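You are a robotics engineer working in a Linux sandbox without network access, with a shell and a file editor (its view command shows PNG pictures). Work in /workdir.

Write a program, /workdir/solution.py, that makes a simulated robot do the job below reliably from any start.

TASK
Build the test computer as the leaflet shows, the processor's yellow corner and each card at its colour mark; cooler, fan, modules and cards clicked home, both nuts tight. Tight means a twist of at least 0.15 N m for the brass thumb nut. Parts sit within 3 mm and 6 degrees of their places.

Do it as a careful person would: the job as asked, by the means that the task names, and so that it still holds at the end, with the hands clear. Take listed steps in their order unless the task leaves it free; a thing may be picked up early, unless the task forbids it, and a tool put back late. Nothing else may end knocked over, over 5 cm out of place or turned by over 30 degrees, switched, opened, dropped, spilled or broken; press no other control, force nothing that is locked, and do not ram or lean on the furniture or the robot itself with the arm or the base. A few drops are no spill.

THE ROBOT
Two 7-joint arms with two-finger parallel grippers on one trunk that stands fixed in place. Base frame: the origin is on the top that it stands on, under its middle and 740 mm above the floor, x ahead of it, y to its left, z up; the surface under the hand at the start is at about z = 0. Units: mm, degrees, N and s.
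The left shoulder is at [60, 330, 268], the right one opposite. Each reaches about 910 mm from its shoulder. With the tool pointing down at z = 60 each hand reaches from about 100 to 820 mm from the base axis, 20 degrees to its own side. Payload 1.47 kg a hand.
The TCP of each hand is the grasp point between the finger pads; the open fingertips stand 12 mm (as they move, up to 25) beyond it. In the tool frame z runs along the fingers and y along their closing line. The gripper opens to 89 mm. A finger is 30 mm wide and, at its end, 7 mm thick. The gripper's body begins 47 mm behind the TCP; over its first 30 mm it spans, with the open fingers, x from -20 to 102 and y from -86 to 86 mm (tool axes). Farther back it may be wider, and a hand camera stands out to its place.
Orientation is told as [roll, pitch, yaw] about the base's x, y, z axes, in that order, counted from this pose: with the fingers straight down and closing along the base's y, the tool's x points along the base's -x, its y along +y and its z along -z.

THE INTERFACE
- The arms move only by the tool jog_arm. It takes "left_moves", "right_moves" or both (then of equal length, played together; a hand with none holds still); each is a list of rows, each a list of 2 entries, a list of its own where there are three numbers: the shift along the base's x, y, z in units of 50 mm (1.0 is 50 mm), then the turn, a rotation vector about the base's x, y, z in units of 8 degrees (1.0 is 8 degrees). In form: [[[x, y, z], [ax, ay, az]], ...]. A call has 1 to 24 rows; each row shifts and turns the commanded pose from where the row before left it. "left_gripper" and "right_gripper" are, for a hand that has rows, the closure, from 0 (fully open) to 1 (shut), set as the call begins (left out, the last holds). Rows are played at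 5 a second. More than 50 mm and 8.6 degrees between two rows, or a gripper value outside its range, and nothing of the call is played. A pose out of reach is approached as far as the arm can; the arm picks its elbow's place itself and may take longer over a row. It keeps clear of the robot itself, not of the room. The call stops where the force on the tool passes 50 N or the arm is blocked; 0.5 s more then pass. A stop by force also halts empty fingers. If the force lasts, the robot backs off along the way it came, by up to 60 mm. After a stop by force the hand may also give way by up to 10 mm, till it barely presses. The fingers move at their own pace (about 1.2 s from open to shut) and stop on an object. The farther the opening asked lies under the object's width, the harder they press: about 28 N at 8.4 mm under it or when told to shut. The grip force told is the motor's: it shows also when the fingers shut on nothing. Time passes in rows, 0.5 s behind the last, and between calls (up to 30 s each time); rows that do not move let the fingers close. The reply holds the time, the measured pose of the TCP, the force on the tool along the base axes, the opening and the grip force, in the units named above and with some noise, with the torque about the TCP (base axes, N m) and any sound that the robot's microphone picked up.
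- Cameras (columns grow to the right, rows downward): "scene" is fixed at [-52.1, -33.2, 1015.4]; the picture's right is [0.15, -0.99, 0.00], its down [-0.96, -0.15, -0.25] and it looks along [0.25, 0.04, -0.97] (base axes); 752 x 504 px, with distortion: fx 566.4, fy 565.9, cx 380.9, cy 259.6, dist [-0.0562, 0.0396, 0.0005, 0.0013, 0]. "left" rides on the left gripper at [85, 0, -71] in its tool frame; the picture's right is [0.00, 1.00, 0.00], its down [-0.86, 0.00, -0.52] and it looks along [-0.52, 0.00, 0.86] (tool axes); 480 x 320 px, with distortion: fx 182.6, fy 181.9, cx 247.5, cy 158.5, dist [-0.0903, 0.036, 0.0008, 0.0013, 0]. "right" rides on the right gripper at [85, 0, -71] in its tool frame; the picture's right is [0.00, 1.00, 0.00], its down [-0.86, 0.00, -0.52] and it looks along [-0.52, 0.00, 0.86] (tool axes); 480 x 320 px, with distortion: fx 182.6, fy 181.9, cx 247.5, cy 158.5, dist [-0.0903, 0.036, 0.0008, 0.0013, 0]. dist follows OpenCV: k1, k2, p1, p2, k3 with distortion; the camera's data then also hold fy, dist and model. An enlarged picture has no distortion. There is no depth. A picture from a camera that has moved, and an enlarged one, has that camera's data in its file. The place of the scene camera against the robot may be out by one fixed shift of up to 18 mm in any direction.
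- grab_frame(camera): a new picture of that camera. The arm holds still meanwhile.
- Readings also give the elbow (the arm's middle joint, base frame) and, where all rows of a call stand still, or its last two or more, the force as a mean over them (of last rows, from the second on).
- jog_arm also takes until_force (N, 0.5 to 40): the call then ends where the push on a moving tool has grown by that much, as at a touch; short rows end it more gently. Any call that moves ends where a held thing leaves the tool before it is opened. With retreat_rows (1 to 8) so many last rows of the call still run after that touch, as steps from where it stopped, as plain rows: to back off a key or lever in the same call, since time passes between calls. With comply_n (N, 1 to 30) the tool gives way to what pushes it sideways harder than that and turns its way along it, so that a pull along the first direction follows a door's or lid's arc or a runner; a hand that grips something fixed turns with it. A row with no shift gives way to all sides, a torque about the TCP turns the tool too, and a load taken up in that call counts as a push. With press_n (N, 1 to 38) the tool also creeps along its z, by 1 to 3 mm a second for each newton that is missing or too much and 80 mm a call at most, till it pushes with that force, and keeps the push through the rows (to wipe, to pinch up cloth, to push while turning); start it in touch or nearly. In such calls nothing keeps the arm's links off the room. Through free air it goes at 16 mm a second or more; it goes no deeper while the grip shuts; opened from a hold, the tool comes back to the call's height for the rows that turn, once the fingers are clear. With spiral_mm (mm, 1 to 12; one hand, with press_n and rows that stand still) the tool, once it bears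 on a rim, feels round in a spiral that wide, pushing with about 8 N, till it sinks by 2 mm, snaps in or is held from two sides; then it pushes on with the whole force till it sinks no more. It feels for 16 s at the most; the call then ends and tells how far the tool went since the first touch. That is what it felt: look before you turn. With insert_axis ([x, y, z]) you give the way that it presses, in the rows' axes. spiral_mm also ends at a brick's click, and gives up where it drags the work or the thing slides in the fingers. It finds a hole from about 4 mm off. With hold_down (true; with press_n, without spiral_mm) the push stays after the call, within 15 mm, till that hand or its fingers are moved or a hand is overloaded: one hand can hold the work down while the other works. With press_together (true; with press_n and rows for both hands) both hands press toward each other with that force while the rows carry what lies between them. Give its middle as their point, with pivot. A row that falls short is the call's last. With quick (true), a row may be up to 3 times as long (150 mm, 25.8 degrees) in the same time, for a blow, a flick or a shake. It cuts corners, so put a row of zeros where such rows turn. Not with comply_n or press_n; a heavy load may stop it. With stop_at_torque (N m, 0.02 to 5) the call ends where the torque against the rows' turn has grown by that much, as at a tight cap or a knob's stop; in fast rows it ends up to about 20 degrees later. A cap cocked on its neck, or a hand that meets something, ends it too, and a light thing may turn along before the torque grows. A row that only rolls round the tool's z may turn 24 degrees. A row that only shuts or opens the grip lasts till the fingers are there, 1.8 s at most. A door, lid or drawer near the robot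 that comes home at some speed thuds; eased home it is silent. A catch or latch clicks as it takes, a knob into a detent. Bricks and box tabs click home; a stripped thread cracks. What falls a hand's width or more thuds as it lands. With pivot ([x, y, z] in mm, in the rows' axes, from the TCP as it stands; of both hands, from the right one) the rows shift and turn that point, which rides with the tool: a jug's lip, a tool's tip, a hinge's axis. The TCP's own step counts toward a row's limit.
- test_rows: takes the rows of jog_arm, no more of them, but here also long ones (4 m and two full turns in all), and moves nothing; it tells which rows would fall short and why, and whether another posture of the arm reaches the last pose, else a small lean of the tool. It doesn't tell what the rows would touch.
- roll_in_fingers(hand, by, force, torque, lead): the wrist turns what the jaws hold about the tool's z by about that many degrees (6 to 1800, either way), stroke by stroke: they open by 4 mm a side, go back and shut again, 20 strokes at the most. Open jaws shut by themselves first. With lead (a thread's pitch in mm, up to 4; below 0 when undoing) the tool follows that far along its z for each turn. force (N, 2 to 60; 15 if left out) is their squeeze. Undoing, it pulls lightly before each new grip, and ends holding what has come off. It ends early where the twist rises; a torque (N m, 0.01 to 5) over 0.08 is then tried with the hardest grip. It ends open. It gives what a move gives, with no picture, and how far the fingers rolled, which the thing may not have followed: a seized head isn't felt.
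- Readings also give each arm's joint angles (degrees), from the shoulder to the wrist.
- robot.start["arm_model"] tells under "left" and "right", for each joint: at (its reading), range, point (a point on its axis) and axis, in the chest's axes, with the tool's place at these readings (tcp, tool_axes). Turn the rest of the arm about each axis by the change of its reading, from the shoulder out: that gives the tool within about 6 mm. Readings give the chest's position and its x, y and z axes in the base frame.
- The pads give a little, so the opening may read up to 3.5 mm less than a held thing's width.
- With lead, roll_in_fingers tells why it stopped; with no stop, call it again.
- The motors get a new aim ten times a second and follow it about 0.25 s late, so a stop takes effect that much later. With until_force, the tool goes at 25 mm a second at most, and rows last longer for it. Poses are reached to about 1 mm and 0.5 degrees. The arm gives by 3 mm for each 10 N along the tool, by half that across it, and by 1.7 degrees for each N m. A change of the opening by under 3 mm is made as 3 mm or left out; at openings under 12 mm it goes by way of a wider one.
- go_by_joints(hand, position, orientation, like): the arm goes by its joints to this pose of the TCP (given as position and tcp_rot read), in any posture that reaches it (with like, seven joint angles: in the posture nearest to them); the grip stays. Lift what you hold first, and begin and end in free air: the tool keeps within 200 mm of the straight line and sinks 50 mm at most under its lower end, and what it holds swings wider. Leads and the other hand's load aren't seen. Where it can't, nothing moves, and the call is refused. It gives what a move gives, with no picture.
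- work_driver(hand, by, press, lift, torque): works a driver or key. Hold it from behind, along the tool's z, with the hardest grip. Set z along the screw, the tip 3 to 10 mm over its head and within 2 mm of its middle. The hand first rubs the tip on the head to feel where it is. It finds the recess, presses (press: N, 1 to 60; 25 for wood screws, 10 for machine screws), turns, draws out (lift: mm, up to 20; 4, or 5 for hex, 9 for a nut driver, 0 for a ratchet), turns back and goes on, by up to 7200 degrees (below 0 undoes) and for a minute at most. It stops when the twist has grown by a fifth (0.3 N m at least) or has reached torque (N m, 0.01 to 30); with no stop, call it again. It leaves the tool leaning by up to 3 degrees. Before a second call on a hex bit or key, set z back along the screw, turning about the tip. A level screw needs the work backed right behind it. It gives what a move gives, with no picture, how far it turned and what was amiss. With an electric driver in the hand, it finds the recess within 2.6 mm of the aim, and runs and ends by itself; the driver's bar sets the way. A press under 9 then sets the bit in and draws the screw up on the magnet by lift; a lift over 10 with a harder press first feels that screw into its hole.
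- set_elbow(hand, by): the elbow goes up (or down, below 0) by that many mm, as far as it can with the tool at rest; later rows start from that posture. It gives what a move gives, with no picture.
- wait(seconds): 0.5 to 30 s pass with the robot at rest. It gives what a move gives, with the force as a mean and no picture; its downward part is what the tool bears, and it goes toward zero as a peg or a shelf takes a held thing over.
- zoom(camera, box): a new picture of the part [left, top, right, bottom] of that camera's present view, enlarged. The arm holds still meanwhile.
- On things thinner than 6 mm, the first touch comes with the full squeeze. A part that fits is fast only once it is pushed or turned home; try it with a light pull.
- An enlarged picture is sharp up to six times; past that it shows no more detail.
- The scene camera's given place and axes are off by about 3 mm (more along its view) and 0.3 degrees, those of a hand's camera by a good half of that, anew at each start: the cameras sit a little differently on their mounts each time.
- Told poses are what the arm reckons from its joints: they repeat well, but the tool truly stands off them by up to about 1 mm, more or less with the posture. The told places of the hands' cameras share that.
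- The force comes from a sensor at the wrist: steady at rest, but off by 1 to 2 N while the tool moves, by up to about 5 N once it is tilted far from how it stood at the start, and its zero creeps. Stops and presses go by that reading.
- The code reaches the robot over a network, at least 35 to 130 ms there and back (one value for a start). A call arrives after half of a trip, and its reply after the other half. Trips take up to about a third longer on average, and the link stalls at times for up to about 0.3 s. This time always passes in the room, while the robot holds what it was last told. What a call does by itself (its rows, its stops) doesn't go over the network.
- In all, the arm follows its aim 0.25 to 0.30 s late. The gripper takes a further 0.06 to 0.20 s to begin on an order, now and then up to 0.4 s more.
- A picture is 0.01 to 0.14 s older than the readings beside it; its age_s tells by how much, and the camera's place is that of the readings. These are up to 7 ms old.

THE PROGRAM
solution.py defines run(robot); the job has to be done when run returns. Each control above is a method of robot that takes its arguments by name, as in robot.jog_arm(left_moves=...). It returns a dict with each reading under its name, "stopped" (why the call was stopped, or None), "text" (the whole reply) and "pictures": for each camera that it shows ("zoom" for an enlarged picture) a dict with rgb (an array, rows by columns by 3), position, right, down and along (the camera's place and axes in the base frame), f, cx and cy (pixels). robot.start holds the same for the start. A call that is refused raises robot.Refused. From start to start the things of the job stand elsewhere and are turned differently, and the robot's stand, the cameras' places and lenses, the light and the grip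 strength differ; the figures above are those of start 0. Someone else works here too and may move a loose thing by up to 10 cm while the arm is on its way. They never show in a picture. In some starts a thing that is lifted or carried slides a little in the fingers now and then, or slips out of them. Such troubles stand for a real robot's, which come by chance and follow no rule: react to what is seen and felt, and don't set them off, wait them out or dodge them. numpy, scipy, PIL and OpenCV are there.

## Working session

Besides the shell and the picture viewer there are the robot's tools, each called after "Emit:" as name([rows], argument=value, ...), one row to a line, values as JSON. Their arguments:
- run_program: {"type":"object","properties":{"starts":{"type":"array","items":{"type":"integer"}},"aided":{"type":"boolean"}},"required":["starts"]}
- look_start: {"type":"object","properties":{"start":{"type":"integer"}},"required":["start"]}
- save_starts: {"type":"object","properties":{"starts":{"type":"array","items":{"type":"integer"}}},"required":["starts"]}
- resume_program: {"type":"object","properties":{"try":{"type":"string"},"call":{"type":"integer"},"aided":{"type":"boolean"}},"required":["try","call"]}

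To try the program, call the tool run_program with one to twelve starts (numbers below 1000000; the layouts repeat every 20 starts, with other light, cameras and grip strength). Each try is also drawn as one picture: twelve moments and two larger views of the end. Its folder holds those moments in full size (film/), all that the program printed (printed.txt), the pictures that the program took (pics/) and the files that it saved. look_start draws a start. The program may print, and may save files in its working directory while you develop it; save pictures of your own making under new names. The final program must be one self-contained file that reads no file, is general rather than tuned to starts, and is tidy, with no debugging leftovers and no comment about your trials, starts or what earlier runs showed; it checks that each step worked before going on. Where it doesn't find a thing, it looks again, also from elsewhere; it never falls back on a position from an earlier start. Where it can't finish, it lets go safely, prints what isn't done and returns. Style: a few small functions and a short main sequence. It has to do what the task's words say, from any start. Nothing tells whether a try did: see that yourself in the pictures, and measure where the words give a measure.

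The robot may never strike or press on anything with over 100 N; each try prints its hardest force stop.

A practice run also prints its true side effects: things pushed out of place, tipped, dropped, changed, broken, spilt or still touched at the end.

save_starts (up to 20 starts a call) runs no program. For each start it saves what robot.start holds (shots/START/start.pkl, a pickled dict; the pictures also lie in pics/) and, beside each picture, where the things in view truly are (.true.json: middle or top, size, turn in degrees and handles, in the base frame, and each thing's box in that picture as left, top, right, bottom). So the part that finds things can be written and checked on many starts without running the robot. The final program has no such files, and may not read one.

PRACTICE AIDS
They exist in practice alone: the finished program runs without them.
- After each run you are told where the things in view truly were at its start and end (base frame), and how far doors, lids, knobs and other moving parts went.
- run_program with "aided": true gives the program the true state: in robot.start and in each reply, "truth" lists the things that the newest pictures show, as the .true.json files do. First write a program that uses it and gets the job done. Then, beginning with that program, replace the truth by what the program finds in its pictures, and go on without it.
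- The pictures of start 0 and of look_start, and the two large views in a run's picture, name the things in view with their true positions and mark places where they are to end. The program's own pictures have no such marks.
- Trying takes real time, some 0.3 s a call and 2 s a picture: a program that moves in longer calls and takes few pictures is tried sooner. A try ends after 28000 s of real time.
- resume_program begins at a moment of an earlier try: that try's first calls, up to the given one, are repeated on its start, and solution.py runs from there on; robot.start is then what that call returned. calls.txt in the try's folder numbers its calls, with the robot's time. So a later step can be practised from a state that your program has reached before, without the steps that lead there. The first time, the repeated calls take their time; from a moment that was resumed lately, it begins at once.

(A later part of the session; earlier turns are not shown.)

Emit:
run_program(starts=[120,126,134,135,136,137,138,139], aided=true)

```text
start 120: the program ran to its end; ended at 1626 s after 744 calls; force stops 0; side effects: none; picture: runs/049_start120/film.png
truly, at the start (base frame, mm): test computer chassis middle [233.0, 52.0, 59.0], turned 180.0 degrees; processor middle [225.0, -195.0, 22.0], turned -90.0 degrees; clamp bar middle [264.0, 233.0, 23.0], turned -8.0 degrees; processor cooler middle [152.0, -102.0, 23.0], turned 177.0 degrees; cooler fan middle [266.0, -109.0, 6.0], turned 81.0 degrees; regulator module middle [293.0, -320.0, 33.0], turned -90.0 degrees; memory module middle [170.0, -220.0, 28.0], turned -90.0 degrees; memory module middle [138.0, -220.0, 28.0], turned -90.0 degrees; video card middle [283.0, 368.0, 52.0],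 turned -98.0 degrees; sound card middle [277.0, 324.0, 52.0], turned -98.0 degrees; modem card middle [271.0, 279.0, 52.0], turned -98.0 degrees; brass thumb nut middle [261.0, -365.0, 10.0], turned 131.0 degrees; brass thumb nut middle [203.0, -327.0, 18.0], turned 90.0 degrees; computer leaflet middle [520.0, 29.0, 133.0], turned -90.0 degrees; chip holder middle [235.0, -255.0, 14.0], turned -90.0 degrees; card holder middle [276.0, 302.0, 14.0], turned -98.0 degrees
truly, at the end (base frame, mm): test computer chassis middle [233.0, 52.0, 59.0], turned 180.0 degrees; clamp bar middle [280.0, -38.0, 102.0], turned 180.0 degrees; processor cooler middle [177.0, 28.0, 42.0], turned 0.0 degrees; cooler fan middle [177.0, 28.0, 65.0], turned 90.0 degrees; regulator module middle [115.0, 28.0, 39.0], turned 180.0 degrees; memory module middle [163.0, 115.0, 32.0], turned 180.0 degrees; memory module middle [163.0, 139.0, 32.0], turned 180.0 degrees; video card middle [322.0, 25.0, 59.0], turned 180.0 degrees; sound card middle [281.0, 25.0, 59.0], turned 180.0 degrees; modem card middle [240.0, 26.0, 59.0], turned 180.0 degrees; brass thumb nut middle [209.0, -38.0, 113.0], turned 150.0 degrees; brass thumb nut middle [353.0, -39.0, 113.0], turned 127.0 degrees
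 g88.8/0  
  #734 1616s jog r  p[217.6, 2.0, 168.0] r[0.2, 0.1, -15.9] F[-1.1, 0.2, 1.0] g88.8/0  
  #737 1618s jog r  p[207.1, -36.2, 168.1] r[0.2, 0.1, -16.0] F[-0.9, 0.5, 0.8] g88.8/0  
  fit#154 CHASSIS 0.92 [-0.32 -0.3  -0.02 -0.    0.   -0.02]
  fit#155 NUT 0.80 [-0.05 -0.29  0.08  0.05  0.37  0.1 ]
  * check [ 0.06 -0.3   0.08] [-0.14  0.35  0.1 ]
  #742 1623s go_ r  p[351.7, -139.0, 341.7] r[0.1, 0.3, -95.5] F[-0.9, 0.4, 0.9] g88.8/0 [34, -25, -1, 123, 0, 82, -51] 
  #743 1625s go_ r  p[345.4, -350.5, 500.1] r[0.0, 0.2, 179.8] F[-0.7, 0.4, 0.9] g88.8/0 [14, -27, -11, 96, -5, 111, 3] 
  #744 1626s go_ l  p[345.4, 349.8, 499.9] r[-0.1, 0.0, 180.0] F[0.4, 0.0, -0.1] g88.8/0 [55, -35, -30, 95, -19, 115, 21] 
RESULT built real 1807 cpu 223 zoo 163/130 go_ 105/184 jog 474/1096 wai 2/1                                                                                                                                                                                                                                                                                                                                                                                                                                                                                                                                                                                                                                                                                                                                                                                                                                                                                                                                                                                                                                                                                                                                                                                                                                                                                                                                                                                                                                                                                                                                                                                                                                                                   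                                                                                                  .

start 126: the program ran to its end; ended at 1495 s after 721 calls; force stops 0; side effects: none; picture: runs/049_start126/film.png
truly, at the start (base frame, mm): test computer chassis middle [206.0, 74.0, 59.0], turned -89.0 degrees; processor middle [279.0, -158.0, 22.0], turned -92.0 degrees; clamp bar middle [313.0, 276.0, 23.0], turned -3.0 degrees; processor cooler middle [350.0, -176.0, 35.0], turned -92.0 degrees; cooler fan middle [276.0, -230.0, 20.0], turned -92.0 degrees; regulator module middle [342.0, -286.0, 33.0], turned -92.0 degrees; memory module middle [222.0, -181.0, 28.0], turned -92.0 degrees; memory module middle [190.0, -180.0, 28.0], turned -92.0 degrees; video card middle [322.0, 413.0, 52.0], turned -93.0 degrees; sound card middle [319.0, 368.0, 52.0], turned -93.0 degrees; modem card middle [317.0, 323.0, 52.0], turned -93.0 degrees; brass thumb nut middle [196.0, -287.0, 18.0], turned 88.0 degrees; brass thumb nut middle [252.0, -289.0, 18.0], turned 88.0 degrees; computer leaflet middle [572.0, 55.0, 133.0], turned -93.0 degrees; chip holder middle [286.0, -218.0, 14.0], turned -92.0 degrees; card holder middle [321.0, 346.0, 14.0], turned -93.0 degrees
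truly, at the end (base frame, mm): test computer chassis middle [206.0, 74.0, 59.0], turned -89.0 degrees; processor middle [232.0, 19.0, 26.0], turned -89.0 degrees; clamp bar middle [296.0, 124.0, 102.0], turned -89.0 degrees; processor cooler middle [232.0, 19.0, 42.0], turned -89.0 degrees; cooler fan middle [232.0, 19.0, 65.0], turned -89.0 degrees; regulator module middle [233.0, -43.0, 39.0], turned -89.0 degrees; memory module middle [145.0, 3.0, 33.0], turned 91.0 degrees; memory module middle [121.0, 3.0, 32.0], turned -89.0 degrees; video card middle [231.0, 164.0, 59.0], turned -89.0 degrees; sound card middle [231.0, 123.0, 59.0], turned -89.0 degrees; modem card middle [232.0, 82.0, 59.0], turned -89.0 degrees; brass thumb nut middle [297.0, 52.0, 113.0], turned 156.0 degrees; brass thumb nut middle [293.0, 196.0, 113.0], turned 22.0 degrees
8.9/0  
  #711 1485s jog l  p[272.4, 57.5, 168.0] r[-0.2, 0.0, -99.7] F[-1.1, 0.3, 0.1] g88.9/0  
  #714 1487s jog l  p[321.6, 49.8, 167.8] r[-0.2, 0.0, -99.7] F[-1.3, 0.6, 0.1] g88.9/0  
  fit#146 CHASSIS 0.84 [-0.02 -0.18 -0.02 -0.   -0.   -0.  ]
  fit#147 NUT 0.81 [-0.02  0.36 -0.38  0.35  0.54 -0.02]
  * check [ 0.31  0.27 -0.38] [ 0.64 -0.05 -0.02]
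  #719 1491s go_ r  p[345.3, -350.2, 500.2] r[-0.1, 0.0, -179.9] F[-0.5, -0.2, -0.5] g88.9/0 [14, -27, -11, 96, -5, 111, 3] 
  #720 1493s go_ l  p[358.4, 132.5, 383.6] r[2.0, 6.7, -145.8] F[-1.2, 0.4, 0.2] g88.9/0 [33, -26, 3, 117, -4, 84, 70] 
  #721 1495s go_ l  p[345.1, 350.4, 499.9] r[0.1, 0.2, -179.9] F[-1.8, 0.2, 0.3] g88.9/0 [55, -36, -30, 95, -19, 115, 21] 
RESULT built real 1662 cpu 112 zoo 144/96 go_ 96/159 jog 479/1175 wai 2/2                                                                                                                                                                                                                                                                                                                                                                                                                                                                                                                                                                                                                                                                                                                                                                                                                                                                                                                                                                                                                                                                                                                                                                                                                                                                                                                                                                                                                                                                                                                                                                                                                                                                                                                                                                     .

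start 134: the program ran to its end; ended at 1618 s after 854 calls; force stops 0; side effects: none; picture: runs/049_start134/film.png
truly, at the start (base frame, mm): test computer chassis middle [330.0, 65.0, 59.0], turned -81.0 degrees; processor middle [275.0, -145.0, 22.0], turned -90.0 degrees; clamp bar middle [342.0, 291.0, 23.0], turned 9.0 degrees; processor cooler middle [347.0, -160.0, 35.0], turned -90.0 degrees; cooler fan middle [275.0, -217.0, 20.0], turned -90.0 degrees; regulator module middle [343.0, -270.0, 33.0], turned -90.0 degrees; memory module middle [220.0, -170.0, 28.0], turned -90.0 degrees; memory module middle [188.0, -170.0, 28.0], turned -90.0 degrees; video card middle [322.0, 426.0, 52.0], turned -81.0 degrees; sound card middle [329.0, 382.0, 52.0], turned -81.0 degrees; modem card middle [336.0, 337.0, 52.0], turned -81.0 degrees; brass thumb nut middle [318.0, -309.0, 9.0], turned -171.0 degrees; brass thumb nut middle [213.0, -290.0, 18.0], turned -18.0 degrees; computer leaflet middle [580.0, 70.0, 133.0], turned -90.0 degrees; chip holder middle [285.0, -205.0, 14.0], turned -90.0 degrees; card holder middle [335.0, 360.0, 14.0], turned -81.0 degrees
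truly, at the end (base frame, mm): test computer chassis middle [329.0, 65.0, 59.0], turned -82.0 degrees; processor middle [361.0, 12.0, 26.0], turned -82.0 degrees; clamp bar middle [413.0, 126.0, 102.0], turned -82.0 degrees; processor cooler middle [361.0, 12.0, 42.0], turned -82.0 degrees; cooler fan middle [361.0, 12.0, 64.0], turned -83.0 degrees; regulator module middle [370.0, -49.0, 39.0], turned -82.0 degrees; memory module middle [277.0, -13.0, 32.0], turned -82.0 degrees; memory module middle [253.0, -16.0, 32.0], turned 98.0 degrees; video card middle [343.0, 156.0, 59.0], turned -82.0 degrees; sound card middle [349.0, 116.0, 59.0], turned -82.0 degrees; modem card middle [354.0, 76.0, 59.0], turned -82.0 degrees; brass thumb nut middle [134.0, -329.0, 11.0], turned 5.0 degrees; brass thumb nut middle [402.0, 196.0, 113.0], turned 154.0 degrees
ASSIS 0.68 [-0.14 -0.26 -1.28  0.01 -0.    0.15]
  fit#215 CHIP_HOLDER 0.90 [-0.    0.64 -1.57 -0.    0.    0.01]
  fit#216 CARD_HOLDER 0.97 [-0.66  0.19 -3.96 -0.    0.   -0.  ]
  rec#217 NUT 0.46 x1 [ 140. -328.   21.] tilt 95
  * surveyed s838 []
  #839 1613s go_ r  p[213.8, -320.5, 377.7] r[-2.0, 0.7, -155.3] F[-0.7, 0.0, 0.0] g79.9/0 [14, -61, -5, 135, -3, 106, -14] 
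  REFUSED go_by_joints it found no way there; nothing moved
nut: it found no way there; nothing moved
  #842 1618s go_ r  p[344.3, -350.1, 500.0] r[0.0, 0.3, -179.9] F[-0.7, 0.1, -0.3] g79.9/0 [15, -28, -11, 96, -5, 111, 3] 
  #843 1618s go_ l  p[345.3, 349.9, 500.2] r[0.0, 0.0, -180.0] F[0.1, 0.3, 0.2] g88.4/0 [55, -35, -30, 95, -19, 115, 21] 
RESULT [11] real 1837 cpu 334 zoo 244/184 go_ 161/248 jog 410/859 wai 28/17                                                                                                                                                                                                                                                                                                                                                                                                                                                                                                                                                                                                                                                                                                                                                                                                                                                                                                                                                                                                                                                                                                                                                                                                                                                                                                                                                                                                                                                                                                                                                                                                                                                                                                                                                                     .

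start 135: the program ran to its end; ended at 1431 s after 702 calls; force stops 0; side effects: none; picture: runs/049_start135/film.png
truly, at the start (base frame, mm): test computer chassis middle [306.0, 13.0, 59.0], turned -88.0 degrees; processor middle [324.0, -209.0, 22.0], turned -90.0 degrees; clamp bar middle [336.0, 232.0, 23.0], turned 6.0 degrees; processor cooler middle [396.0, -223.0, 35.0], turned -90.0 degrees; cooler fan middle [325.0, -281.0, 20.0], turned -90.0 degrees; regulator module middle [393.0, -333.0, 33.0], turned -90.0 degrees; memory module middle [269.0, -235.0, 28.0], turned -90.0 degrees; memory module middle [237.0, -235.0, 28.0], turned -90.0 degrees; video card middle [321.0, 368.0, 52.0], turned -84.0 degrees; sound card middle [326.0, 323.0, 52.0], turned -84.0 degrees; modem card middle [331.0, 278.0, 52.0], turned -84.0 degrees; brass thumb nut middle [247.0, -342.0, 18.0], turned 90.0 degrees; brass thumb nut middle [292.0, -342.0, 18.0], turned -57.0 degrees; chip holder middle [334.0, -269.0, 14.0], turned -90.0 degrees; computer leaflet middle [615.0, -26.0, 133.0], turned -89.0 degrees; card holder middle [331.0, 302.0, 14.0], turned -84.0 degrees
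truly, at the end (base frame, mm): test computer chassis middle [304.0, 14.0, 59.0], turned -88.0 degrees; processor middle [331.0, -41.0, 26.0], turned -88.0 degrees; clamp bar middle [392.0, 64.0, 102.0], turned -88.0 degrees; processor cooler middle [331.0, -41.0, 42.0], turned -88.0 degrees; cooler fan middle [331.0, -41.0, 65.0], turned -89.0 degrees; regulator module middle [333.0, -103.0, 39.0], turned -88.0 degrees; memory module middle [244.0, -59.0, 32.0], turned -88.0 degrees; memory module middle [221.0, -60.0, 32.0], turned -88.0 degrees; video card middle [327.0, 104.0, 59.0], turned -88.0 degrees; sound card middle [329.0, 63.0, 59.0], turned -88.0 degrees; modem card middle [330.0, 23.0, 59.0], turned -88.0 degrees; brass thumb nut middle [395.0, -7.0, 113.0], turned -149.0 degrees; brass thumb nut middle [390.0, 137.0, 113.0], turned 58.0 degrees
] g89.0/0  
  #692 1422s jog l  p[370.4, -1.8, 167.7] r[-0.1, 0.1, -104.0] F[0.2, 0.5, 0.7] g89.0/0  
  #695 1423s jog l  p[418.8, -14.0, 167.9] r[-0.1, 0.2, -104.0] F[0.2, 0.2, 0.4] g89.0/0  
  fit#145 CHASSIS 0.78 [-1.32  1.18  0.06  0.    0.    0.21]
  fit#146 NUT 0.70 [-0.26  0.54 -0.37  0.32 -0.12  0.12]
  * check [-0.62  0.1  -0.37] [0.27 0.21 0.12]
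  #700 1428s go_ r  p[345.0, -350.1, 499.8] r[0.2, -0.1, -180.0] F[0.6, -0.5, 0.4] g89.0/0 [15, -27, -11, 96, -6, 111, 3] 
  #701 1429s go_ l  p[425.2, 128.4, 392.3] r[-0.2, 9.9, -144.1] F[0.5, 0.0, 0.5] g89.0/0 [42, -14, -6, 106, -11, 85, 72] 
  #702 1431s go_ l  p[344.8, 350.5, 500.4] r[0.0, 0.0, 179.9] F[0.1, -0.2, 0.2] g89.0/0 [55, -35, -30, 94, -19, 116, 21] 
RESULT built real 1547 cpu 84 zoo 146/88 go_ 92/155 jog 462/1125 wai 2/1                                                                                                                                                                                                                                                                                                                                                                                                                                                                                                                                                                                                                                                                                                                                                                                                                                                                                                                                                                                                                                                                                                                                                                                                                                                                                                                                                                                                                                                                                                                                                                                                                                                                                                                                                                     .

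start 136: the program ran to its end; ended at 1516 s after 778 calls; force stops 0; side effects: none; picture: runs/049_start136/film.png
truly, at the start (base frame, mm): test computer chassis middle [331.0, 23.0, 59.0], turned 24.0 degrees; processor middle [325.0, -195.0, 22.0], turned -90.0 degrees; clamp bar middle [335.0, 242.0, 23.0], turned 12.0 degrees; processor cooler middle [397.0, -210.0, 35.0], turned -90.0 degrees; cooler fan middle [325.0, -267.0, 20.0], turned -90.0 degrees; regulator module middle [393.0, -320.0, 33.0], turned -90.0 degrees; memory module middle [270.0, -220.0, 28.0], turned -90.0 degrees; memory module middle [238.0, -220.0, 28.0], turned -90.0 degrees; video card middle [307.0, 376.0, 52.0], turned -78.0 degrees; sound card middle [317.0, 332.0, 52.0], turned -78.0 degrees; modem card middle [326.0, 288.0, 52.0], turned -78.0 degrees; brass thumb nut middle [372.0, -359.0, 11.0], turned -11.0 degrees; brass thumb nut middle [303.0, -327.0, 18.0], turned 90.0 degrees; computer leaflet middle [619.0, 54.0, 133.0], turned -91.0 degrees; chip holder middle [335.0, -255.0, 14.0], turned -90.0 degrees; card holder middle [324.0, 311.0, 14.0], turned -78.0 degrees
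truly, at the end (base frame, mm): test computer chassis middle [330.0, 23.0, 59.0], turned 24.0 degrees; processor middle [371.0, 69.0, 26.0], turned 24.0 degrees; clamp bar middle [249.0, 85.0, 102.0], turned 24.0 degrees; processor cooler middle [371.0, 69.0, 42.0], turned 24.0 degrees; cooler fan middle [371.0, 69.0, 65.0], turned -156.0 degrees; regulator module middle [427.0, 94.0, 39.0], turned 24.0 degrees; memory module middle [420.0, -5.0, 32.0], turned -156.0 degrees; memory module middle [430.0, -27.0, 32.0], turned -156.0 degrees; video card middle [238.0, 10.0, 59.0], turned 24.0 degrees; sound card middle [275.0, 27.0, 59.0], turned 24.0 degrees; modem card middle [312.0, 44.0, 59.0], turned 24.0 degrees; brass thumb nut middle [184.0, 56.0, 113.0], turned -22.0 degrees; brass thumb nut middle [315.0, 115.0, 113.0], turned -34.0 degrees
.7/0  
  #768 1506s jog r  p[316.3, 90.6, 168.5] r[-0.3, -0.1, 10.0] F[-0.8, 1.1, 0.2] g88.7/0  
  #771 1507s jog r  p[307.5, 139.2, 167.4] r[-0.3, 0.0, 10.0] F[-0.8, 1.1, 0.6] g88.7/0  
  fit#156 CHASSIS 0.87 [-0.77 -0.74 -0.    0.    0.    0.1 ]
  fit#157 NUT 0.85 [-0.5  -0.22 -0.45 -0.16 -0.03 -0.03]
  * check [-0.02  0.55 -0.45] [ 0.04  0.16 -0.03]
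  #776 1512s go_ r  p[451.4, -108.3, 344.0] r[3.7, -12.3, -87.3] F[-1.0, 1.2, 0.1] g88.7/0 [9, -4, 26, 102, -11, 85, -57] 
  #777 1515s go_ r  p[344.8, -350.4, 500.3] r[-0.1, 0.0, 180.0] F[-0.5, 1.7, 0.1] g88.7/0 [14, -27, -11, 96, -5, 111, 3] 
  #778 1516s go_ l  p[344.7, 349.5, 500.3] r[0.0, 0.2, -179.8] F[0.2, 0.6, -0.4] g88.7/0 [54, -35, -30, 95, -19, 115, 21] 
RESULT built real 1604 cpu 115 zoo 171/98 go_ 107/172 jog 496/1088 wai 4/2                                                                                                                                                                                                                                                                                                                                                                                                                                                                                                                                                                                                                                                                                                                                                                                                                                                                                                                                                                                                                                                                                                                                                                                                                                                                                                                                                                                                                                                                                                                                                                                                                                                                                                                                                                     .

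start 137: the program ran to its end; ended at 1797 s after 897 calls; force stops 0; side effects: none; picture: runs/049_start137/film.png
truly, at the start (base frame, mm): test computer chassis middle [227.0, 46.0, 59.0], turned 164.0 degrees; processor middle [275.0, -196.0, 22.0], turned -92.0 degrees; clamp bar middle [244.0, 244.0, 23.0], turned -3.0 degrees; processor cooler middle [346.0, -214.0, 35.0], turned -92.0 degrees; cooler fan middle [272.0, -268.0, 20.0], turned -92.0 degrees; regulator module middle [337.0, -323.0, 33.0], turned -92.0 degrees; memory module middle [218.0, -219.0, 28.0], turned -92.0 degrees; memory module middle [186.0, -217.0, 28.0], turned -92.0 degrees; video card middle [250.0, 381.0, 52.0], turned -93.0 degrees; sound card middle [248.0, 336.0, 52.0], turned -93.0 degrees; modem card middle [246.0, 291.0, 52.0], turned -93.0 degrees; brass thumb nut middle [328.0, -362.0, 11.0], turned 159.0 degrees; brass thumb nut middle [243.0, -359.0, 10.0], turned -115.0 degrees; computer leaflet middle [567.0, -4.0, 133.0], turned -89.0 degrees; chip holder middle [282.0, -256.0, 14.0], turned -92.0 degrees; card holder middle [250.0, 314.0, 14.0], turned -93.0 degrees
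truly, at the end (base frame, mm): test computer chassis middle [226.0, 45.0, 59.0], turned 164.0 degrees; clamp bar middle [248.0, -56.0, 102.0], turned 164.0 degrees; processor cooler middle [166.0, 36.0, 42.0], turned 164.0 degrees; cooler fan middle [166.0, 36.0, 65.0], turned -106.0 degrees; regulator module middle [106.0, 53.0, 39.0], turned 164.0 degrees; memory module middle [177.0, 124.0, 32.0], turned 164.0 degrees; memory module middle [183.0, 147.0, 32.0], turned 164.0 degrees; video card middle [304.0, -5.0, 59.0], turned 164.0 degrees; sound card middle [265.0, 6.0, 59.0], turned 164.0 degrees; modem card middle [226.0, 17.0, 59.0], turned 164.0 degrees; brass thumb nut middle [316.0, -76.0, 113.0], turned 16.0 degrees; brass thumb nut middle [178.0, -35.0, 113.0], turned -146.0 degrees
88.8/0  
  #887 1788s jog r  p[328.9, -53.6, 167.6] r[-0.2, 0.2, 150.8] F[0.3, 0.4, 0.1] g88.8/0  
  #890 1789s jog r  p[304.5, -97.0, 167.5] r[-0.2, 0.2, 150.8] F[0.4, 0.6, 0.0] g88.8/0  
  fit#182 CHASSIS 0.69 [-0.06 -0.7  -0.02 -0.    0.   -0.2 ]
  fit#183 NUT 0.78 [-0.67 -0.36 -0.08  0.32 -0.47 -0.08]
  * check [-0.2  -0.66 -0.08] [ 0.56 -0.09 -0.08]
  #895 1794s go_ r  p[375.7, -175.4, 346.9] r[-0.9, 0.5, 169.6] F[0.2, 0.3, 0.0] g88.8/0 [16, -26, 8, 122, 4, 83, 33] 
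  #896 1796s go_ r  p[344.3, -350.2, 500.3] r[-0.3, 0.3, 179.9] F[0.3, 0.4, -0.1] g88.8/0 [14, -28, -11, 96, -5, 111, 3] 
  #897 1797s go_ l  p[344.9, 350.0, 499.7] r[0.2, -0.1, -179.9] F[-0.7, 0.3, 1.0] g88.8/0 [54, -35, -30, 95, -18, 115, 21] 
RESULT built real 1978 cpu 180 zoo 208/130 go_ 133/242 jog 548/1268 wai 8/9                                                                                                                                                                                                                                                                                                                                                                                                                                                                                                                                                                                                                                                                                                                                                                                                                                                                                                                                                                                                                                                                                                                                                                                                                                                                                                                                                                                                                                                                                                                                                                                                                                                                                                                                                                     .

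start 138: the program ran to its end; ended at 1434 s after 719 calls; force stops 0; side effects: none; picture: runs/049_start138/film.png
truly, at the start (base frame, mm): test computer chassis middle [264.0, 16.0, 59.0], turned 153.0 degrees; processor middle [318.0, -199.0, 22.0], turned -87.0 degrees; clamp bar middle [352.0, 243.0, 23.0], turned -14.0 degrees; processor cooler middle [391.0, -210.0, 35.0], turned -87.0 degrees; cooler fan middle [322.0, -271.0, 20.0], turned -87.0 degrees; regulator module middle [393.0, -320.0, 33.0], turned -87.0 degrees; memory module middle [264.0, -227.0, 28.0], turned -87.0 degrees; memory module middle [233.0, -228.0, 28.0], turned -87.0 degrees; video card middle [385.0, 376.0, 52.0], turned -104.0 degrees; sound card middle [375.0, 332.0, 52.0], turned -104.0 degrees; modem card middle [364.0, 289.0, 52.0], turned -104.0 degrees; brass thumb nut middle [216.0, -358.0, 10.0], turned -170.0 degrees; brass thumb nut middle [455.0, -358.0, 8.0], turned -146.0 degrees; chip holder middle [332.0, -258.0, 14.0], turned -87.0 degrees; computer leaflet middle [613.0, 53.0, 133.0], turned -89.0 degrees; card holder middle [372.0, 311.0, 14.0], turned -104.0 degrees
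truly, at the end (base frame, mm): test computer chassis middle [260.0, 15.0, 59.0], turned 153.0 degrees; processor middle [199.0, 18.0, 26.0], turned 152.0 degrees; clamp bar middle [261.0, -88.0, 102.0], turned 153.0 degrees; processor cooler middle [199.0, 18.0, 42.0], turned 152.0 degrees; cooler fan middle [199.0, 18.0, 65.0], turned 153.0 degrees; regulator module middle [144.0, 46.0, 40.0], turned 153.0 degrees; memory module middle [226.0, 102.0, 33.0], turned 153.0 degrees; memory module middle [237.0, 124.0, 33.0], turned -27.0 degrees; video card middle [327.0, -50.0, 59.0], turned 153.0 degrees; sound card middle [291.0, -32.0, 60.0], turned 153.0 degrees; modem card middle [255.0, -13.0, 59.0], turned 153.0 degrees; brass thumb nut middle [198.0, -55.0, 113.0], turned 148.0 degrees; brass thumb nut middle [325.0, -121.0, 113.0], turned -117.0 degrees
, 0.5] g88.8/0  
  #709 1424s jog l  p[213.6, -35.7, 168.8] r[0.2, -0.1, 132.4] F[0.4, -0.2, 0.8] g88.8/0  
  #712 1426s jog l  p[177.1, -69.4, 168.8] r[0.2, -0.1, 132.4] F[0.5, 0.0, 0.9] g88.8/0  
  fit#137 CHASSIS 0.81 [-0.4   0.25 -0.02 -0.    0.   -0.14]
  fit#138 NUT 0.77 [ 0.63 -0.51  0.42 -0.48 -0.09  0.06]
  * check [-0.83  0.21  0.42] [0.39 0.3  0.06]
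  #717 1430s go_ r  p[345.0, -350.1, 499.9] r[0.2, 0.0, 179.8] F[0.1, 1.1, 0.2] g88.8/0 [15, -27, -11, 96, -5, 111, 3] 
  #718 1431s go_ l  p[324.0, 62.0, 385.4] r[-6.2, 6.3, 151.7] F[0.5, -0.3, 0.7] g88.8/0 [47, -22, 3, 114, -7, 84, 22] 
  #719 1434s go_ l  p[345.3, 348.8, 499.9] r[0.0, -0.1, 179.8] F[0.5, -0.1, 0.8] g88.8/0 [55, -35, -30, 95, -19, 116, 21] 
RESULT built real 1556 cpu 90 zoo 149/96 go_ 99/151 jog 469/1112 wai 2/1                                                                                                                                                                                                                                                                                                                                                                                                                                                                                                                                                                                                                                                                                                                                                                                                                                                                                                                                                                                                                                                                                                                                                                                                                                                                                                                                                                                                                                                                                                                                                                                                                                                                                                                                                                     .

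start 139: the program ran to its end; ended at 1503 s after 708 calls; force stops 0; side effects: none; picture: runs/049_start139/film.png
truly, at the start (base frame, mm): test computer chassis middle [303.0, 21.0, 59.0], turned -162.0 degrees; processor middle [331.0, -202.0, 22.0], turned -86.0 degrees; clamp bar middle [327.0, 240.0, 23.0], turned 3.0 degrees; processor cooler middle [404.0, -212.0, 35.0], turned -86.0 degrees; cooler fan middle [336.0, -274.0, 20.0], turned -86.0 degrees; regulator module middle [407.0, -322.0, 33.0], turned -86.0 degrees; memory module middle [277.0, -231.0, 28.0], turned -86.0 degrees; memory module middle [245.0, -233.0, 28.0], turned -86.0 degrees; video card middle [320.0, 376.0, 52.0], turned -87.0 degrees; sound card middle [323.0, 331.0, 52.0], turned -87.0 degrees; modem card middle [325.0, 286.0, 52.0], turned -87.0 degrees; brass thumb nut middle [262.0, -339.0, 18.0], turned 94.0 degrees; brass thumb nut middle [393.0, -369.0, 11.0], turned -179.0 degrees; computer leaflet middle [609.0, 6.0, 133.0], turned -87.0 degrees; chip holder middle [345.0, -262.0, 14.0], turned -86.0 degrees; card holder middle [326.0, 310.0, 14.0], turned -87.0 degrees
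truly, at the end (base frame, mm): test computer chassis middle [301.0, 22.0, 59.0], turned -163.0 degrees; processor middle [255.0, -19.0, 26.0], turned -163.0 degrees; clamp bar middle [374.0, -51.0, 102.0], turned -163.0 degrees; processor cooler middle [255.0, -19.0, 44.0], turned 17.0 degrees; cooler fan middle [255.0, -19.0, 66.0], turned -163.0 degrees; regulator module middle [196.0, -38.0, 40.0], turned -163.0 degrees; memory module middle [215.0, 60.0, 32.0], turned -163.0 degrees; memory module middle [209.0, 83.0, 32.0], turned 17.0 degrees; video card middle [394.0, 23.0, 59.0], turned -163.0 degrees; sound card middle [355.0, 10.0, 59.0], turned -163.0 degrees; modem card middle [316.0, -2.0, 59.0], turned -163.0 degrees; brass thumb nut middle [305.0, -72.0, 113.0], turned 174.0 degrees; brass thumb nut middle [443.0, -29.0, 113.0], turned -72.0 degrees
  
  #698 1493s jog l  p[302.3, -46.5, 168.0] r[0.0, 0.1, -171.7] F[0.6, -0.4, -0.4] g88.5/0  
  #701 1495s jog l  p[309.9, -95.9, 167.9] r[0.0, 0.0, -171.7] F[0.5, -0.4, -0.4] g88.5/0  
  fit#132 CHASSIS 0.78 [-0.89  0.82  0.03  0.    0.   -0.21]
  fit#133 NUT 0.75 [-1.53 -0.35 -0.26  0.35 -0.27 -0.03]
  * check [-1.4  -0.62 -0.26] [ 0.4  -0.19 -0.03]
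  #706 1499s go_ r  p[344.9, -350.0, 499.7] r[0.0, 0.2, -179.8] F[0.3, 0.9, 1.4] g88.9/0 [14, -27, -11, 96, -5, 111, 3] 
  #707 1501s go_ l  p[393.7, 81.0, 392.1] r[-6.2, 10.3, -177.9] F[0.5, -0.6, -0.9] g88.5/0 [45, -14, -2, 106, -12, 85, 47] 
  #708 1503s go_ l  p[344.9, 349.9, 499.7] r[0.1, 0.3, -179.9] F[0.5, -0.5, -0.2] g88.5/0 [55, -36, -30, 95, -19, 115, 21] 
RESULT built real 1657 cpu 102 zoo 148/97 go_ 99/171 jog 459/1173 wai 2/2                                                                                                                                                                                                                                                                                                                                                                                                                                                                                                                                                                                                                                                                                                                                                                                                                                                                                                                                                                                                                                                                                                                                                                                                                                                                                                                                                                                                                                                                                                                                                                                                                                                                                                                                                                     .
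```

```bash
cd /workdir; export PYTHONPATH=$PYTHONPATH:dev; python3 dev/sum.py 049 bad 3000 | cut -c1-1200; wc -l v/base.txt
```

```text
##### 049_start120 RESULT built real 1807 cpu 223 zoo 163/130 go_ 105/184 jog 474/1096 wai 2/1
##### 049_start126 1 cooler#67: pick right tilt 0.0 tool tilt 0.0 mid [-0 0 11.5] Cr77 Cr78 [g51.8] seat 31.1 0.0 Cs65 Cr67 Cr66 Cr66 Cs88 Cr71 Cr70 Cr70 touch 7.1 <#102 the right tool went since the first touch: [-0.4, -0.2, -3.9]> felt [0.0 -0.2 -2.5] press True [-0.4 -0.6 -1.0]
RESULT built real 1662 cpu 112 zoo 144/96 go_ 96/159 jog 479/1175 wai 2/2
##### 049_start134 2 fan#101: pick right tilt 0.0 tool tilt 10.0 mid [-0.3 0 20.6] Fn81 Fn75 [g50.0] seat 35.0 0.0 Cs77 Fn62 Fn67 Fn67 Cs92 Fn82 touch 5.9 <#134 the right tool went since the first touch: [-0.9, -0.4, 1.1] | heard: pop> felt [-1.2 0.5 -2.5] <#141 , pop> press False [-1.6 1.0 0.9] seat 35.0 0.0 Cs79 Fn64 Fn63 Fn63 Cs91 Fn84 touch 6.3 felt [-1.1 0.5 -0.8] press True [-1.1 0.6 0.4]
5 mem#249: pick left tilt 1.0 tool tilt 0.0 mid [-0 0 18.2] My93 My86 [g3.7] Fs84 My92 tilt 0.7 seat 19.6 -90.0 Cs89 Cs84 <#276 TOUCH> 
   !! memory module: the left hand met something
      Cs79 Cr85(#92 3,2,-5,-0,-0,-0) surveyed s295 [] Fs87 My92(#101 -0,0,5,1,1,-0) tilt 1.1 seat 28.8 90.0 Cs91 Cs75 touch 6.9 press True [-0.5 0.2 -3.7]
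9 clamp bar#439: pick left tilt 0.0 tool tilt 0.0 mid [-0 0 22.1] Br98 Br97 [g14.1] <#454 stopped in row 6 (left hand): the held thing left the tool> 
   !! clamp bar: it slipped out
      Cs81 Cr85 Cr95 Nt91 Nt90 {rec#135 BAR 0.89 x1 [342 292 16] tilt 5} surveyed s470 [] {rec#136 BAR 0.76 x2 [342 293 22] tilt 0} pick left tilt 0.0 tool tilt 0.0 mid [-0 0 22.1] Br100 Br96 [g14.1] seat 35.0 0.0 Cs81 Br91 Sd84 Br92 touch -0.9 Cs85 Br73 check [0.0 0.6 -1.0] [0.3 0.2 -0.0]
11 nut#651: {rec#159 NUT 0.86 x2 [319 -308 9] tilt 19} pick right tilt 19.1 tool tilt 19.1 mid [-0 0 23.1] Nt76 Nt77 [g23.3] <#676 stopped in row 4 (right hand): the held thing left the tool> 
   !! nut: the right hand met something
      Cs76 Cr94 Cr98 {rec#165 NUT 0.53 x1 [140 -328 21] tilt 93} surveyed s690 [] 
   !! REFUSED go_by_joints it found no way there; nothing moved
      
   !! nut: it found no way there; nothing moved
      Cs76 Cr93 Cr98 {rec#169 NUT 0.45 x1 [138 -329 18] tilt 90} surveyed s703 [] 
   !! REFUSED go_by_joints it found no way there; nothing moved
      
   !! nut: it found no way there; nothing moved
      Cs70 Cr92 Cr98 {rec#173 NUT 0.33 x1 [140 -330 20] tilt 71} {rec#174 NUT 0.14 x1 [396 -189 11] tilt 93} {rec#175 NUT 0.08 x1 [459 -579 21] tilt 103} {rec#176 NUT 0.00 x1 [344 108 20] tilt 94} {rec#177 NUT 0.87 x1 [137 -320 18] tilt 91} surveyed s722 [] 
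   !! REFUSED go_by_joints it found no way there; nothing moved
      
   !! nut: it found no way there; nothing moved
      Cs78 Cr96 Cr97 {rec#181 NUT 0.35 x1 [138 -329 19] tilt 89} {rec#182 NUT 0.07 x1 [465 -579 21] tilt 105} {rec#183 NUT 0.03 x1 [-5 -485 20] tilt 96} {rec#184 NUT 0.81 x1 [139 -317 20] tilt 91} surveyed s738 [] 
   !! REFUSED go_by_joints it found no way there; nothing moved
      
   !! nut: it found no way there; nothing moved
      Cs75 Cr90 Cr98 {rec#188 NUT 0.42 x1 [139 -328 20] tilt 93} surveyed s751 [] 
   !! REFUSED go_by_joints it found no way there; nothing moved
      
   !! nut: it found no way there; nothing moved
      Cs76 Cr88 Cr97 {rec#192 NUT 0.52 x1 [140 -328 21] tilt 94} surveyed s765 [] 
   !! REFUSED go_by_joints it found no way there; nothing moved
      
   !! nut: it found no way there; nothing moved
      Cs75 Cr94 Cr98 {rec#196 NUT 0.31 x1 [140 -330 20] tilt 71} {rec#197 NUT 0.06 x1 [41 -578 20] tilt 97} {rec#198 NUT 0.09 x1 [471 -578 24] tilt 104} {rec#199 NUT 0.86 x1 [138 -318 19] tilt 90} surveyed s782 [] 
   !! REFUSED go_by_joints it found no way there; nothing moved
      
   !! nut: it found no way there; nothing moved
      Cs79 Cr93 Cr98 {rec#203 NUT 0.42 x1 [139 -328 20] tilt 92} surveyed s796 [] 
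   !! REFUSED go_by_joints it found no way there; nothing moved
      
   !! nut: it found no way there; nothing moved
      Cs75 Cr96 Cr98 {rec#207 NUT 0.31 x1 [142 -330 21] tilt 110} {rec#208 NUT 0.09 x1 [473 -578 23] tilt 106} {rec#209 NUT 0.86 x1 [138 -319 18] tilt 91} surveyed s812 [] 
   !! REFUSED go_by_joints it found no way there; nothing moved
      
   !! nut: it found no way there; nothing moved
      Cs67 Cr95 Cr98 {rec#213 NUT 0.45 x1 [139 -329 19] tilt 90} surveyed s827 [] 
   !! REFUSED go_by_joints it found no way there; nothing moved
      
   !! nut: it found no way there; nothing moved
      Cs68 Cr90 Cr97 {rec#217 NUT 0.46 x1 [140 -328 21] tilt 95} surveyed s838 [] 
   !! REFUSED go_by_joints it found no way there; nothing moved
      
   !! nut: it found no way there; nothing moved
     
RESULT [11] real 1837 cpu 334 zoo 244/184 go_ 161/248 jog 410/859 wai 28/17
##### 049_start135 1 cooler#86: pick right tilt 0.0 tool tilt 0.0 mid [-0 0 11.5] Cr83 Cr78 [g51.8] seat 31.8 0.0 Cs63 Cr72 Cr72 Cr72 Cs68 Cr61 Cr65 Cr59 touch 5.9 <#114 the right tool went since the first touch: [-0.4, 0.2, 0.1]> felt [0.1 0.4 -1.7] press True [0.4 0.6 -0.4]
2 fan#123: pick right tilt 0.0 tool tilt 0.0 mid [-0 0 18.3] Fn98 Fn79 [g49.9] seat 35.0 0.0 Cs61 Fn85 Cs95 Fn80 touch 6.3 <#154 the right tool went since the first touch: [0.0, -0.2, -3.8] | heard: pop> felt [-0.3 0.8 -1.7] <#159 , snap> press True [-0.9 0.0 0.7]
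RESULT built real 1547 cpu 84 zoo 146/88 go_ 92/155 jog 462/1125 wai 2/1
##### 049_start136 2 fan#108: pick right tilt 0.0 tool tilt 0.0 mid [-0 0 18.3] Fn97 Fn50 <#120 TOUCH> 
   !! fan: the right hand met something
      Cs93 Cr80 Cr73 Fn10(#62 -2,-3,-0,0,-0,-0) Fn15(#63 2,-8,0,0,0,0) Rr86 My83 My81 Cd97 Cd64 Cd76 Br86 Nt82 Nt83 {rec#73 FAN 0.53 x1 [359 -279 38] tilt 151} surveyed s145 [] {rec#74 FAN 0.55 x2 [355 -276 18] tilt 6} pick right tilt 0.0 tool tilt 0.0 mid [-0 0 18.3] Fn73 Fn61 [g50.7] seat 35.0 0.0 Cs75 Fn39(#78 -0,0,-0,-0,1,-0) Fn38(#79 -0,-0,-0,-0,2,-0) Fn43(#80 0,-0,-0,-0,2,-0) Cs82 Fn55 Fn54 Fn53 touch 9.4 felt [1.2 0.1 -3.2] press True [1.4 0.1 -0.0]
11 nut#641: {rec#148 NUT 0.83 x2 [304 -327 17] tilt 2} pick right tilt 0.0 tool tilt 0.0 mid [-0 0 18.6] Nt92 Nt82 [g22.8] seat 35.0 90.0 Cs83 Nt83 Sd64 Cs91 Nt85 <#680 the right tool went since the first touch: [-1.6, -0.5, -1.2]> touch 5.5 sank to [1.5 0.3 -4.4] pull [1.5 2.2 -3] T.. [g22.8] T-11 Cs87 Nt85 check [-0.0 0.5 -0.4] [0.0 0.1 -0.0]
RESULT built real 1604 cpu 115 zoo 171/98 go_ 107/172 jog 496/1088 wai 4/2
##### 049_start137 4 mem#174: pick right tilt 0.9 tool tilt 20.0 mid [0.7 0 22.8] My86 My85 [g3.5] Fs86 My85 tilt -1.1 seat 34.4 -90.0 Cs87 Cs86 <#203 TOUCH> 
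   !! memory module: the right hand met something
      Cs83 Cr81 Cr84 My86(#80 -2,0,-0,-0,5,-0) surveyed s222 [] Fs93 My38(#88 1,-0,1,3,-6,-0) My82(#89 -1,-0,8,-1,-7,-0) tilt -1.2 seat 35.0 -90.0 Cs77 Cs78 touch 5.6 press True [-0.6 -0.6 -0.0]
10 nut#482: {rec#135 NUT 0.85 x2 [328 -362 12] tilt 48} pick right tilt 48.2 tool tilt 18.2 mid [-9.8 -0 22.7] Nt84 Nt80 [g23.5] lay [399.7 200 31.2] tool tilt 30.0 part tilt 0.0 margin 24.4 {rec#138 NUT 0.91 x2 [420 201 9] tilt 0} pick left tilt 0.0 tool tilt 0.0 mid [-0 0 18.6] Nt88 Nt44(#140 0,-0,-0,0,-0,0) [g0.0] 
   !! nut: the fingers missed it
      Cs91 Cr96 Cr97 Nt80 {rec#145 NUT 0.72 x1 [452 285 14] tilt 4} surveyed s551 [] {rec#146 NUT 0.93 x2 [455 285 7] tilt 1} drag left [-28.7 -28.7 0] margin -45.5 
   !! nut: no hand can get at it
      Cs91 Cr97 Cr95 Nt83 {rec#151 NUT 0.77 x1 [452 285 14] tilt 2} surveyed s573 []
10 nut#730: {rec#167 NUT 0.98 x2 [454 286 8] tilt 0} pick right tilt 0.0 tool tilt 50.0 mid [-10.2 -0 23.4] Nt99 Nt72 [g22.8] lay [400 -88.9 29.9] tool tilt 50.0 part tilt 0.0 margin 23.4 {rec#170 NUT 0.85 x2 [400 -100 9] tilt 1} pick right tilt 0.0 tool tilt 0.0 mid [-0 0 18.6] Nt96 Nt82 [g23.2] seat 34.6 150.0 Cs78 Nt72 Nt72 Nt72 Sd79 Cs76 Nt64 Nt66 Nt66 <#802 the right tool went since the first touch: [-1.3, -0.5, -1.8]> touch 5.0 sank to [-1.1 0.7 -3.1] pull [3.7 2.5 -7.4] T.. [g22.8] T-15 Cs69 Nt78 check [-0.2 -0.6 -0.0] [0.5 -0.0 -0.0]
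RESULT built real 1978 cpu 180 zoo 208/130 go_ 133/242 jog 548/1268 wai 8/9
##### 049_start138 10 nut#420: {rec#114 NUT 0.83 x2 [454 -358 7] tilt 2} pick right tilt 0.0 tool tilt 0.0 mid [-0 0 18.6] Nt91 Nt80 [g22.8] seat 34.9 0.0 Cs89 Nt76 Sd86 Cs86 Nt75 Nt75 Nt75 <#462 the right tool went since the first touch: [-2.7, -3.6, -1.9]> touch 9.2 sank to [-0.9 4.3 -3.4] pull [4.1 2.3 -7.6] T.. [g22.8] T-14 Cs49(#124 -0,-2,-0,-0,0,-1) Nt82 check [0.8 1.8 -0.6] [-0.4 0.0 -0.0]
RESULT built real 1556 cpu 90 zoo 149/96 go_ 99/151 jog 469/1112 wai 2/1
##### 049_start139 2 fan#101: pick right tilt 0.0 tool tilt 0.0 mid [-0 0 18.3] Fn96 Fn81 [g49.9] seat 35.0 0.0 Cs64 Fn89 Cs95 Fn84 touch 5.4 <#134 the right tool went since the first touch: [-0.8, 0.1, 1.0] | heard: pop> felt [-1.0 -0.6 -1.9] press True [-1.3 -1.2 -1.0]
RESULT built real 1657 cpu 102 zoo 148/97 go_ 99/171 jog 459/1173 wai 2/2
189 v/base.txt
```

```bash
cd /workdir && grep -n -E "pop|snap|click" runs/049_start139/printed.txt | cut -c1-330 | head -20; echo; sed -n '/== 2 fan/,/== 3/p' runs/049_start139/printed.txt | tail -22 | cut -c1-260; ls runs/049_start139 runs/049_start139/pics | head -20; cat runs/049_start139/calls.txt | sed -n 130,142p | cut -c1-200
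```

```text
122:  #97 156s jog r  p[256.5, -21.0, 53.5] r[0.4, -0.3, 18.1] F[-0.3, -0.8, 22.3] g51.9/27  heard: snap
162:  #134 234s jog r {'n': 10, 'mm': 4} p[256.5, -20.4, 84.5] r[0.7, 0.4, -162.1] F[1.3, -1.3, 9.3] g49.9/28  the right tool went since the first touch: [-0.8, 0.1, 1.0] | heard: pop
168:  #139 247s jog r  p[256.2, -20.4, 82.6] r[0.3, 1.2, -162.1] F[1.6, 1.0, 19.8] g49.9/27  heard: snap
208:  #175 313s jog r  p[193.0, -37.7, 71.9] r[0.3, 0.1, -71.8] F[-1.1, 1.7, 9.6] g1.6/24  heard: snap
251:  #214 381s jog l  p[213.8, 57.7, 50.3] r[0.6, 0.3, -161.9] F[1.1, -1.0, 10.9] g3.5/26  heard: snap
292:  #251 446s jog l  p[211.2, 82.0, 50.0] r[0.5, 0.2, -161.9] F[2.0, -0.6, 14.7] g3.5/26  heard: snap
333:  #288 515s jog l  p[397.8, 31.4, 98.8] r[0.5, -0.2, -72.1] F[2.9, -6.0, 7.4] g1.6/24  heard: snap
375:  #326 586s jog l  p[359.7, 19.3, 98.6] r[0.4, -0.3, -72.0] F[1.2, -3.6, 9.0] g1.6/24  heard: snap
418:  #365 658s jog l  p[321.1, 6.2, 98.9] r[0.3, -0.2, -72.0] F[1.6, -3.2, 9.7] g1.6/24  heard: snap

  fit#61 CHASSIS 0.95 [-0.17 -0.12 -0.02 -0.    0.    0.  ]
  fit#62 FAN 0.84 [-0.   -0.04  0.18 -0.03 -0.27  0.02]
  #128 209s jog r {'force': 6} p[257.5, -21.3, 92.7] r[0.0, 1.5, -161.8] F[-0.3, 0.3, 0.0] g49.9/27  
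  #129 211s jog r {'force': 6} p[258.4, -20.7, 92.6] r[0.0, 1.5, -161.8] F[-0.2, 0.0, 0.0] g49.9/27  
  #130 212s jog r {'force': 6} p[256.6, -21.0, 92.0] r[-0.1, 1.9, -161.8] F[-0.3, -0.1, -0.2] g49.9/27  
  #131 213s jog r {'force': 6} p[258.2, -20.9, 91.9] r[0.0, 1.4, -161.3] F[-0.4, -0.2, 0.1] g49.9/27  
  #132 214s jog r {'force': 6} p[257.0, -20.5, 92.8] r[-0.1, 1.9, -162.0] F[-0.2, 0.0, 0.2] g49.9/27  
  #133 216s jog r {'force': 4} p[257.3, -20.6, 88.3] r[-0.3, 1.7, -161.9] F[-0.4, 0.1, 0.2] g49.9/27  stopped in row 5 (right hand): the force on the tool changed by as much as was asked; the commanded pose now lies on the row's line, as far along as the tool 
  * touch 5.44
  #134 234s jog r {'n': 10, 'mm': 4} p[256.5, -20.4, 84.5] r[0.7, 0.4, -162.1] F[1.3, -1.3, 9.3] g49.9/28  the right tool went since the first touch: [-0.8, 0.1, 1.0] | heard: pop
  #135 236s jog r {'n': 1} p[256.4, -20.6, 84.8] r[0.7, 0.6, -162.1] F[1.7, 1.2, 1.3] g49.9/27  
  * felt [-1.03 -0.69 -1.96]
  #136 238s jog r  p[256.2, -20.4, 84.4] r[0.6, 0.6, -162.1] F[2.3, 0.3, 6.2] g49.9/27  
  #137 241s jog r  p[256.3, -20.8, 84.2] r[0.4, 0.7, -162.1] F[1.0, 0.5, 11.5] g49.9/28  
  #138 244s jog r  p[256.3, -21.0, 83.9] r[0.3, 1.0, -162.1] F[1.1, 1.7, 16.4] g49.9/27  
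  #139 247s jog r  p[256.2, -20.4, 82.6] r[0.3, 1.2, -162.1] F[1.6, 1.0, 19.8] g49.9/27  heard: snap
  #140 248s jog r  p[256.0, -20.2, 83.9] r[0.5, 1.1, -162.1] F[1.1, -0.1, 6.4] g49.9/27  
  * press True [-1.31 -1.2  -1.07]
  #141 251s jog r {'gripper': 0.35} p[256.1, -20.3, 84.0] r[0.5, 1.1, -162.1] F[0.0, 0.1, -0.2] g58.1/0  
  #142 252s jog r  p[255.0, -21.4, 100.8] r[0.5, 1.1, -162.1] F[-0.1, 0.0, -0.1] g58.1/0  
  #143 254s jog r  p[255.0, -21.0, 167.3] r[0.5, 1.1, -162.1] F[-0.3, -0.1, 0.2] g58.1/0  
== 3 regulator call 143
runs/049_start139:
calls.txt
cp.pkl
film
film.png
fits.pkl
pics
printed.txt
solution.py

runs/049_start139/pics:
000_left.json
000_left.png
000_right.json
000_right.png
000_scene.json
000_scene.png
001_zoom.json
001_zoom.png
002_zoom.json
130 211.9 s jog_arm
131 213.2 s jog_arm
132 214.5 s jog_arm
133 216.1 s jog_arm
134 233.8 s jog_arm
135 235.7 s jog_arm
136 238.4 s jog_arm
137 241.1 s jog_arm
138 243.8 s jog_arm
139 246.6 s jog_arm
140 248.5 s jog_arm
141 250.6 s jog_arm
142 252.5 s jog_arm
```

```bash
cd /workdir && grep -c pop runs/04[4-9]*/printed.txt; for r in 134 135; do grep -n -E "pop" runs/049_start$r/printed.txt | cut -c1-330; done; sort -n v/base.txt | awk '{n[$2]++; if ($0 ~ / ok /) k[$2]++} END {for (a in n) print a, k[a], n[a]}'; grep BAD v/base.txt | sort -n | cut -c1-200
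```

```text
runs/044_start50/printed.txt:0
runs/044_start53/printed.txt:0
runs/044_start55/printed.txt:0
runs/044_start57/printed.txt:0
runs/045_start55/printed.txt:0
runs/045_start57/printed.txt:0
runs/046_start70/printed.txt:0
runs/046_start71/printed.txt:0
runs/046_start72/printed.txt:0
runs/046_start73/printed.txt:0
runs/047_start72/printed.txt:0
runs/048_start61/printed.txt:1
runs/048_start62/printed.txt:0
runs/048_start63/printed.txt:0
runs/048_start64/printed.txt:0
runs/048_start65/printed.txt:0
runs/048_start67/printed.txt:0
runs/048_start68/printed.txt:0
runs/048_start69/printed.txt:0
runs/049_start120/printed.txt:0
runs/049_start126/printed.txt:0
runs/049_start134/printed.txt:2
runs/049_start135/printed.txt:1
runs/049_start136/printed.txt:0
runs/049_start137/printed.txt:0
runs/049_start138/printed.txt:0
runs/049_start139/printed.txt:1
166:  #134 227s jog r {'n': 10, 'mm': 4} p[367.6, 13.5, 87.7] r[-0.5, -8.7, -173.3] F[1.4, -2.5, 7.4] g50.0/27  the right tool went since the first touch: [-0.9, -0.4, 1.1] | heard: pop
174:  #141 244s jog r  p[367.0, 12.9, 84.3] r[-0.9, -8.2, -173.9] F[0.1, -0.5, 3.2] g50.3/28  heard: snap, pop
186:  #154 272s jog r {'n': 10, 'mm': 4} p[333.6, -42.9, 84.8] r[-0.7, 1.0, -89.4] F[-2.0, 0.3, 8.3] g49.9/27  the right tool went since the first touch: [0.0, -0.2, -3.8] | heard: pop
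clam 17 17
fan 18 18
nut 33 34
cool 16 17
proc 14 18
regu 16 18
card 28 34
memo 33 34
    1 proc L9 seat   chassis(55,25,28) t4           BAD c267 p240 25s !12 {'chassis': 32} chassis(55,25,28) t4 processor: the fingers missed it
    4 proc L14 way   chassis(49,25,28) t4           BAD c265 p240 25s !12 {'chassis': 32} chassis(49,25,28) t4 processor: the fingers missed it
    8 proc L14 seat  chassis(54,25,28) t4           BAD c263 p240 22s !12 {'chassis': 32} chassis(54,25,28) t4 processor: the fingers missed it
   15 proc L18 way   chassis(-82,103,11) t169       BAD c106 p216 78s !12  chassis(-82,103,11) t169 processor: no hand can get at it
 1005 cool L8 way    chip(-86,69,33) t157           BAD c465 p290 226s !12  table(360,72,23) t180 cooler: it is not where it was
 3004 regu L6 seat   chassis(100,21,37) t43         BAD c106 p216 34s !12  chassis(100,21,37) t44 ulator: no hand can take it to its place
 3005 regu L11 seat  chassis(102,23,34) t53         BAD c106 p216 36s !12  chassis(102,23,34) t53 ulator: no hand can take it to its place
 5016 memo L13 seat  table(260,-53,9) t56           BAD c106 p216 80s !12  table(260,-53,9) t56 module: no hand can take it to its place
 6000 card L15 seat  chassis(-86,18,31) t90         BAD c309 p220 69s !12 {'chassis': 5, 'memory module': 4} table(150,-19,158) t90 card: it cannot be got into a good grip
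 6002 card L11 lift  card(-56,4,52) t21             BAD c128 p220 31s !12 {'card': 26, 'card holder': 2} card(-52,4,50) t28 card: no hand can take it to its place
 6004 card L18 lift  card(-47,-1,47) t39            BAD c106 p216 24s !12  card(-47,-1,47) t39 card: no hand can take it to its place
 6010 card L18 way   chassis(-101,54,31) t90        BAD c141 p216 36s !12 {'chassis': 6} chassis(15,-34,49) t46 card: no hand can take it to its place
 6012 card L10 lift  card(-51,17,42) t45            BAD c126 p220 23s !12 {'card': 7} card(-51,17,42) t45 card: no hand can take it to its place
 6015 card L0 lift   card(-58,-9,53) t27            BAD c228 p238 71s !12 {'card': 26} card(-59,-9,52) t27 card: the left hand met something
11015 nut  L15 way   chassis(57,68,23) t180         BAD c106 p216 480s !12  chassis(57,68,22) t180 nut: no hand can get at it
```

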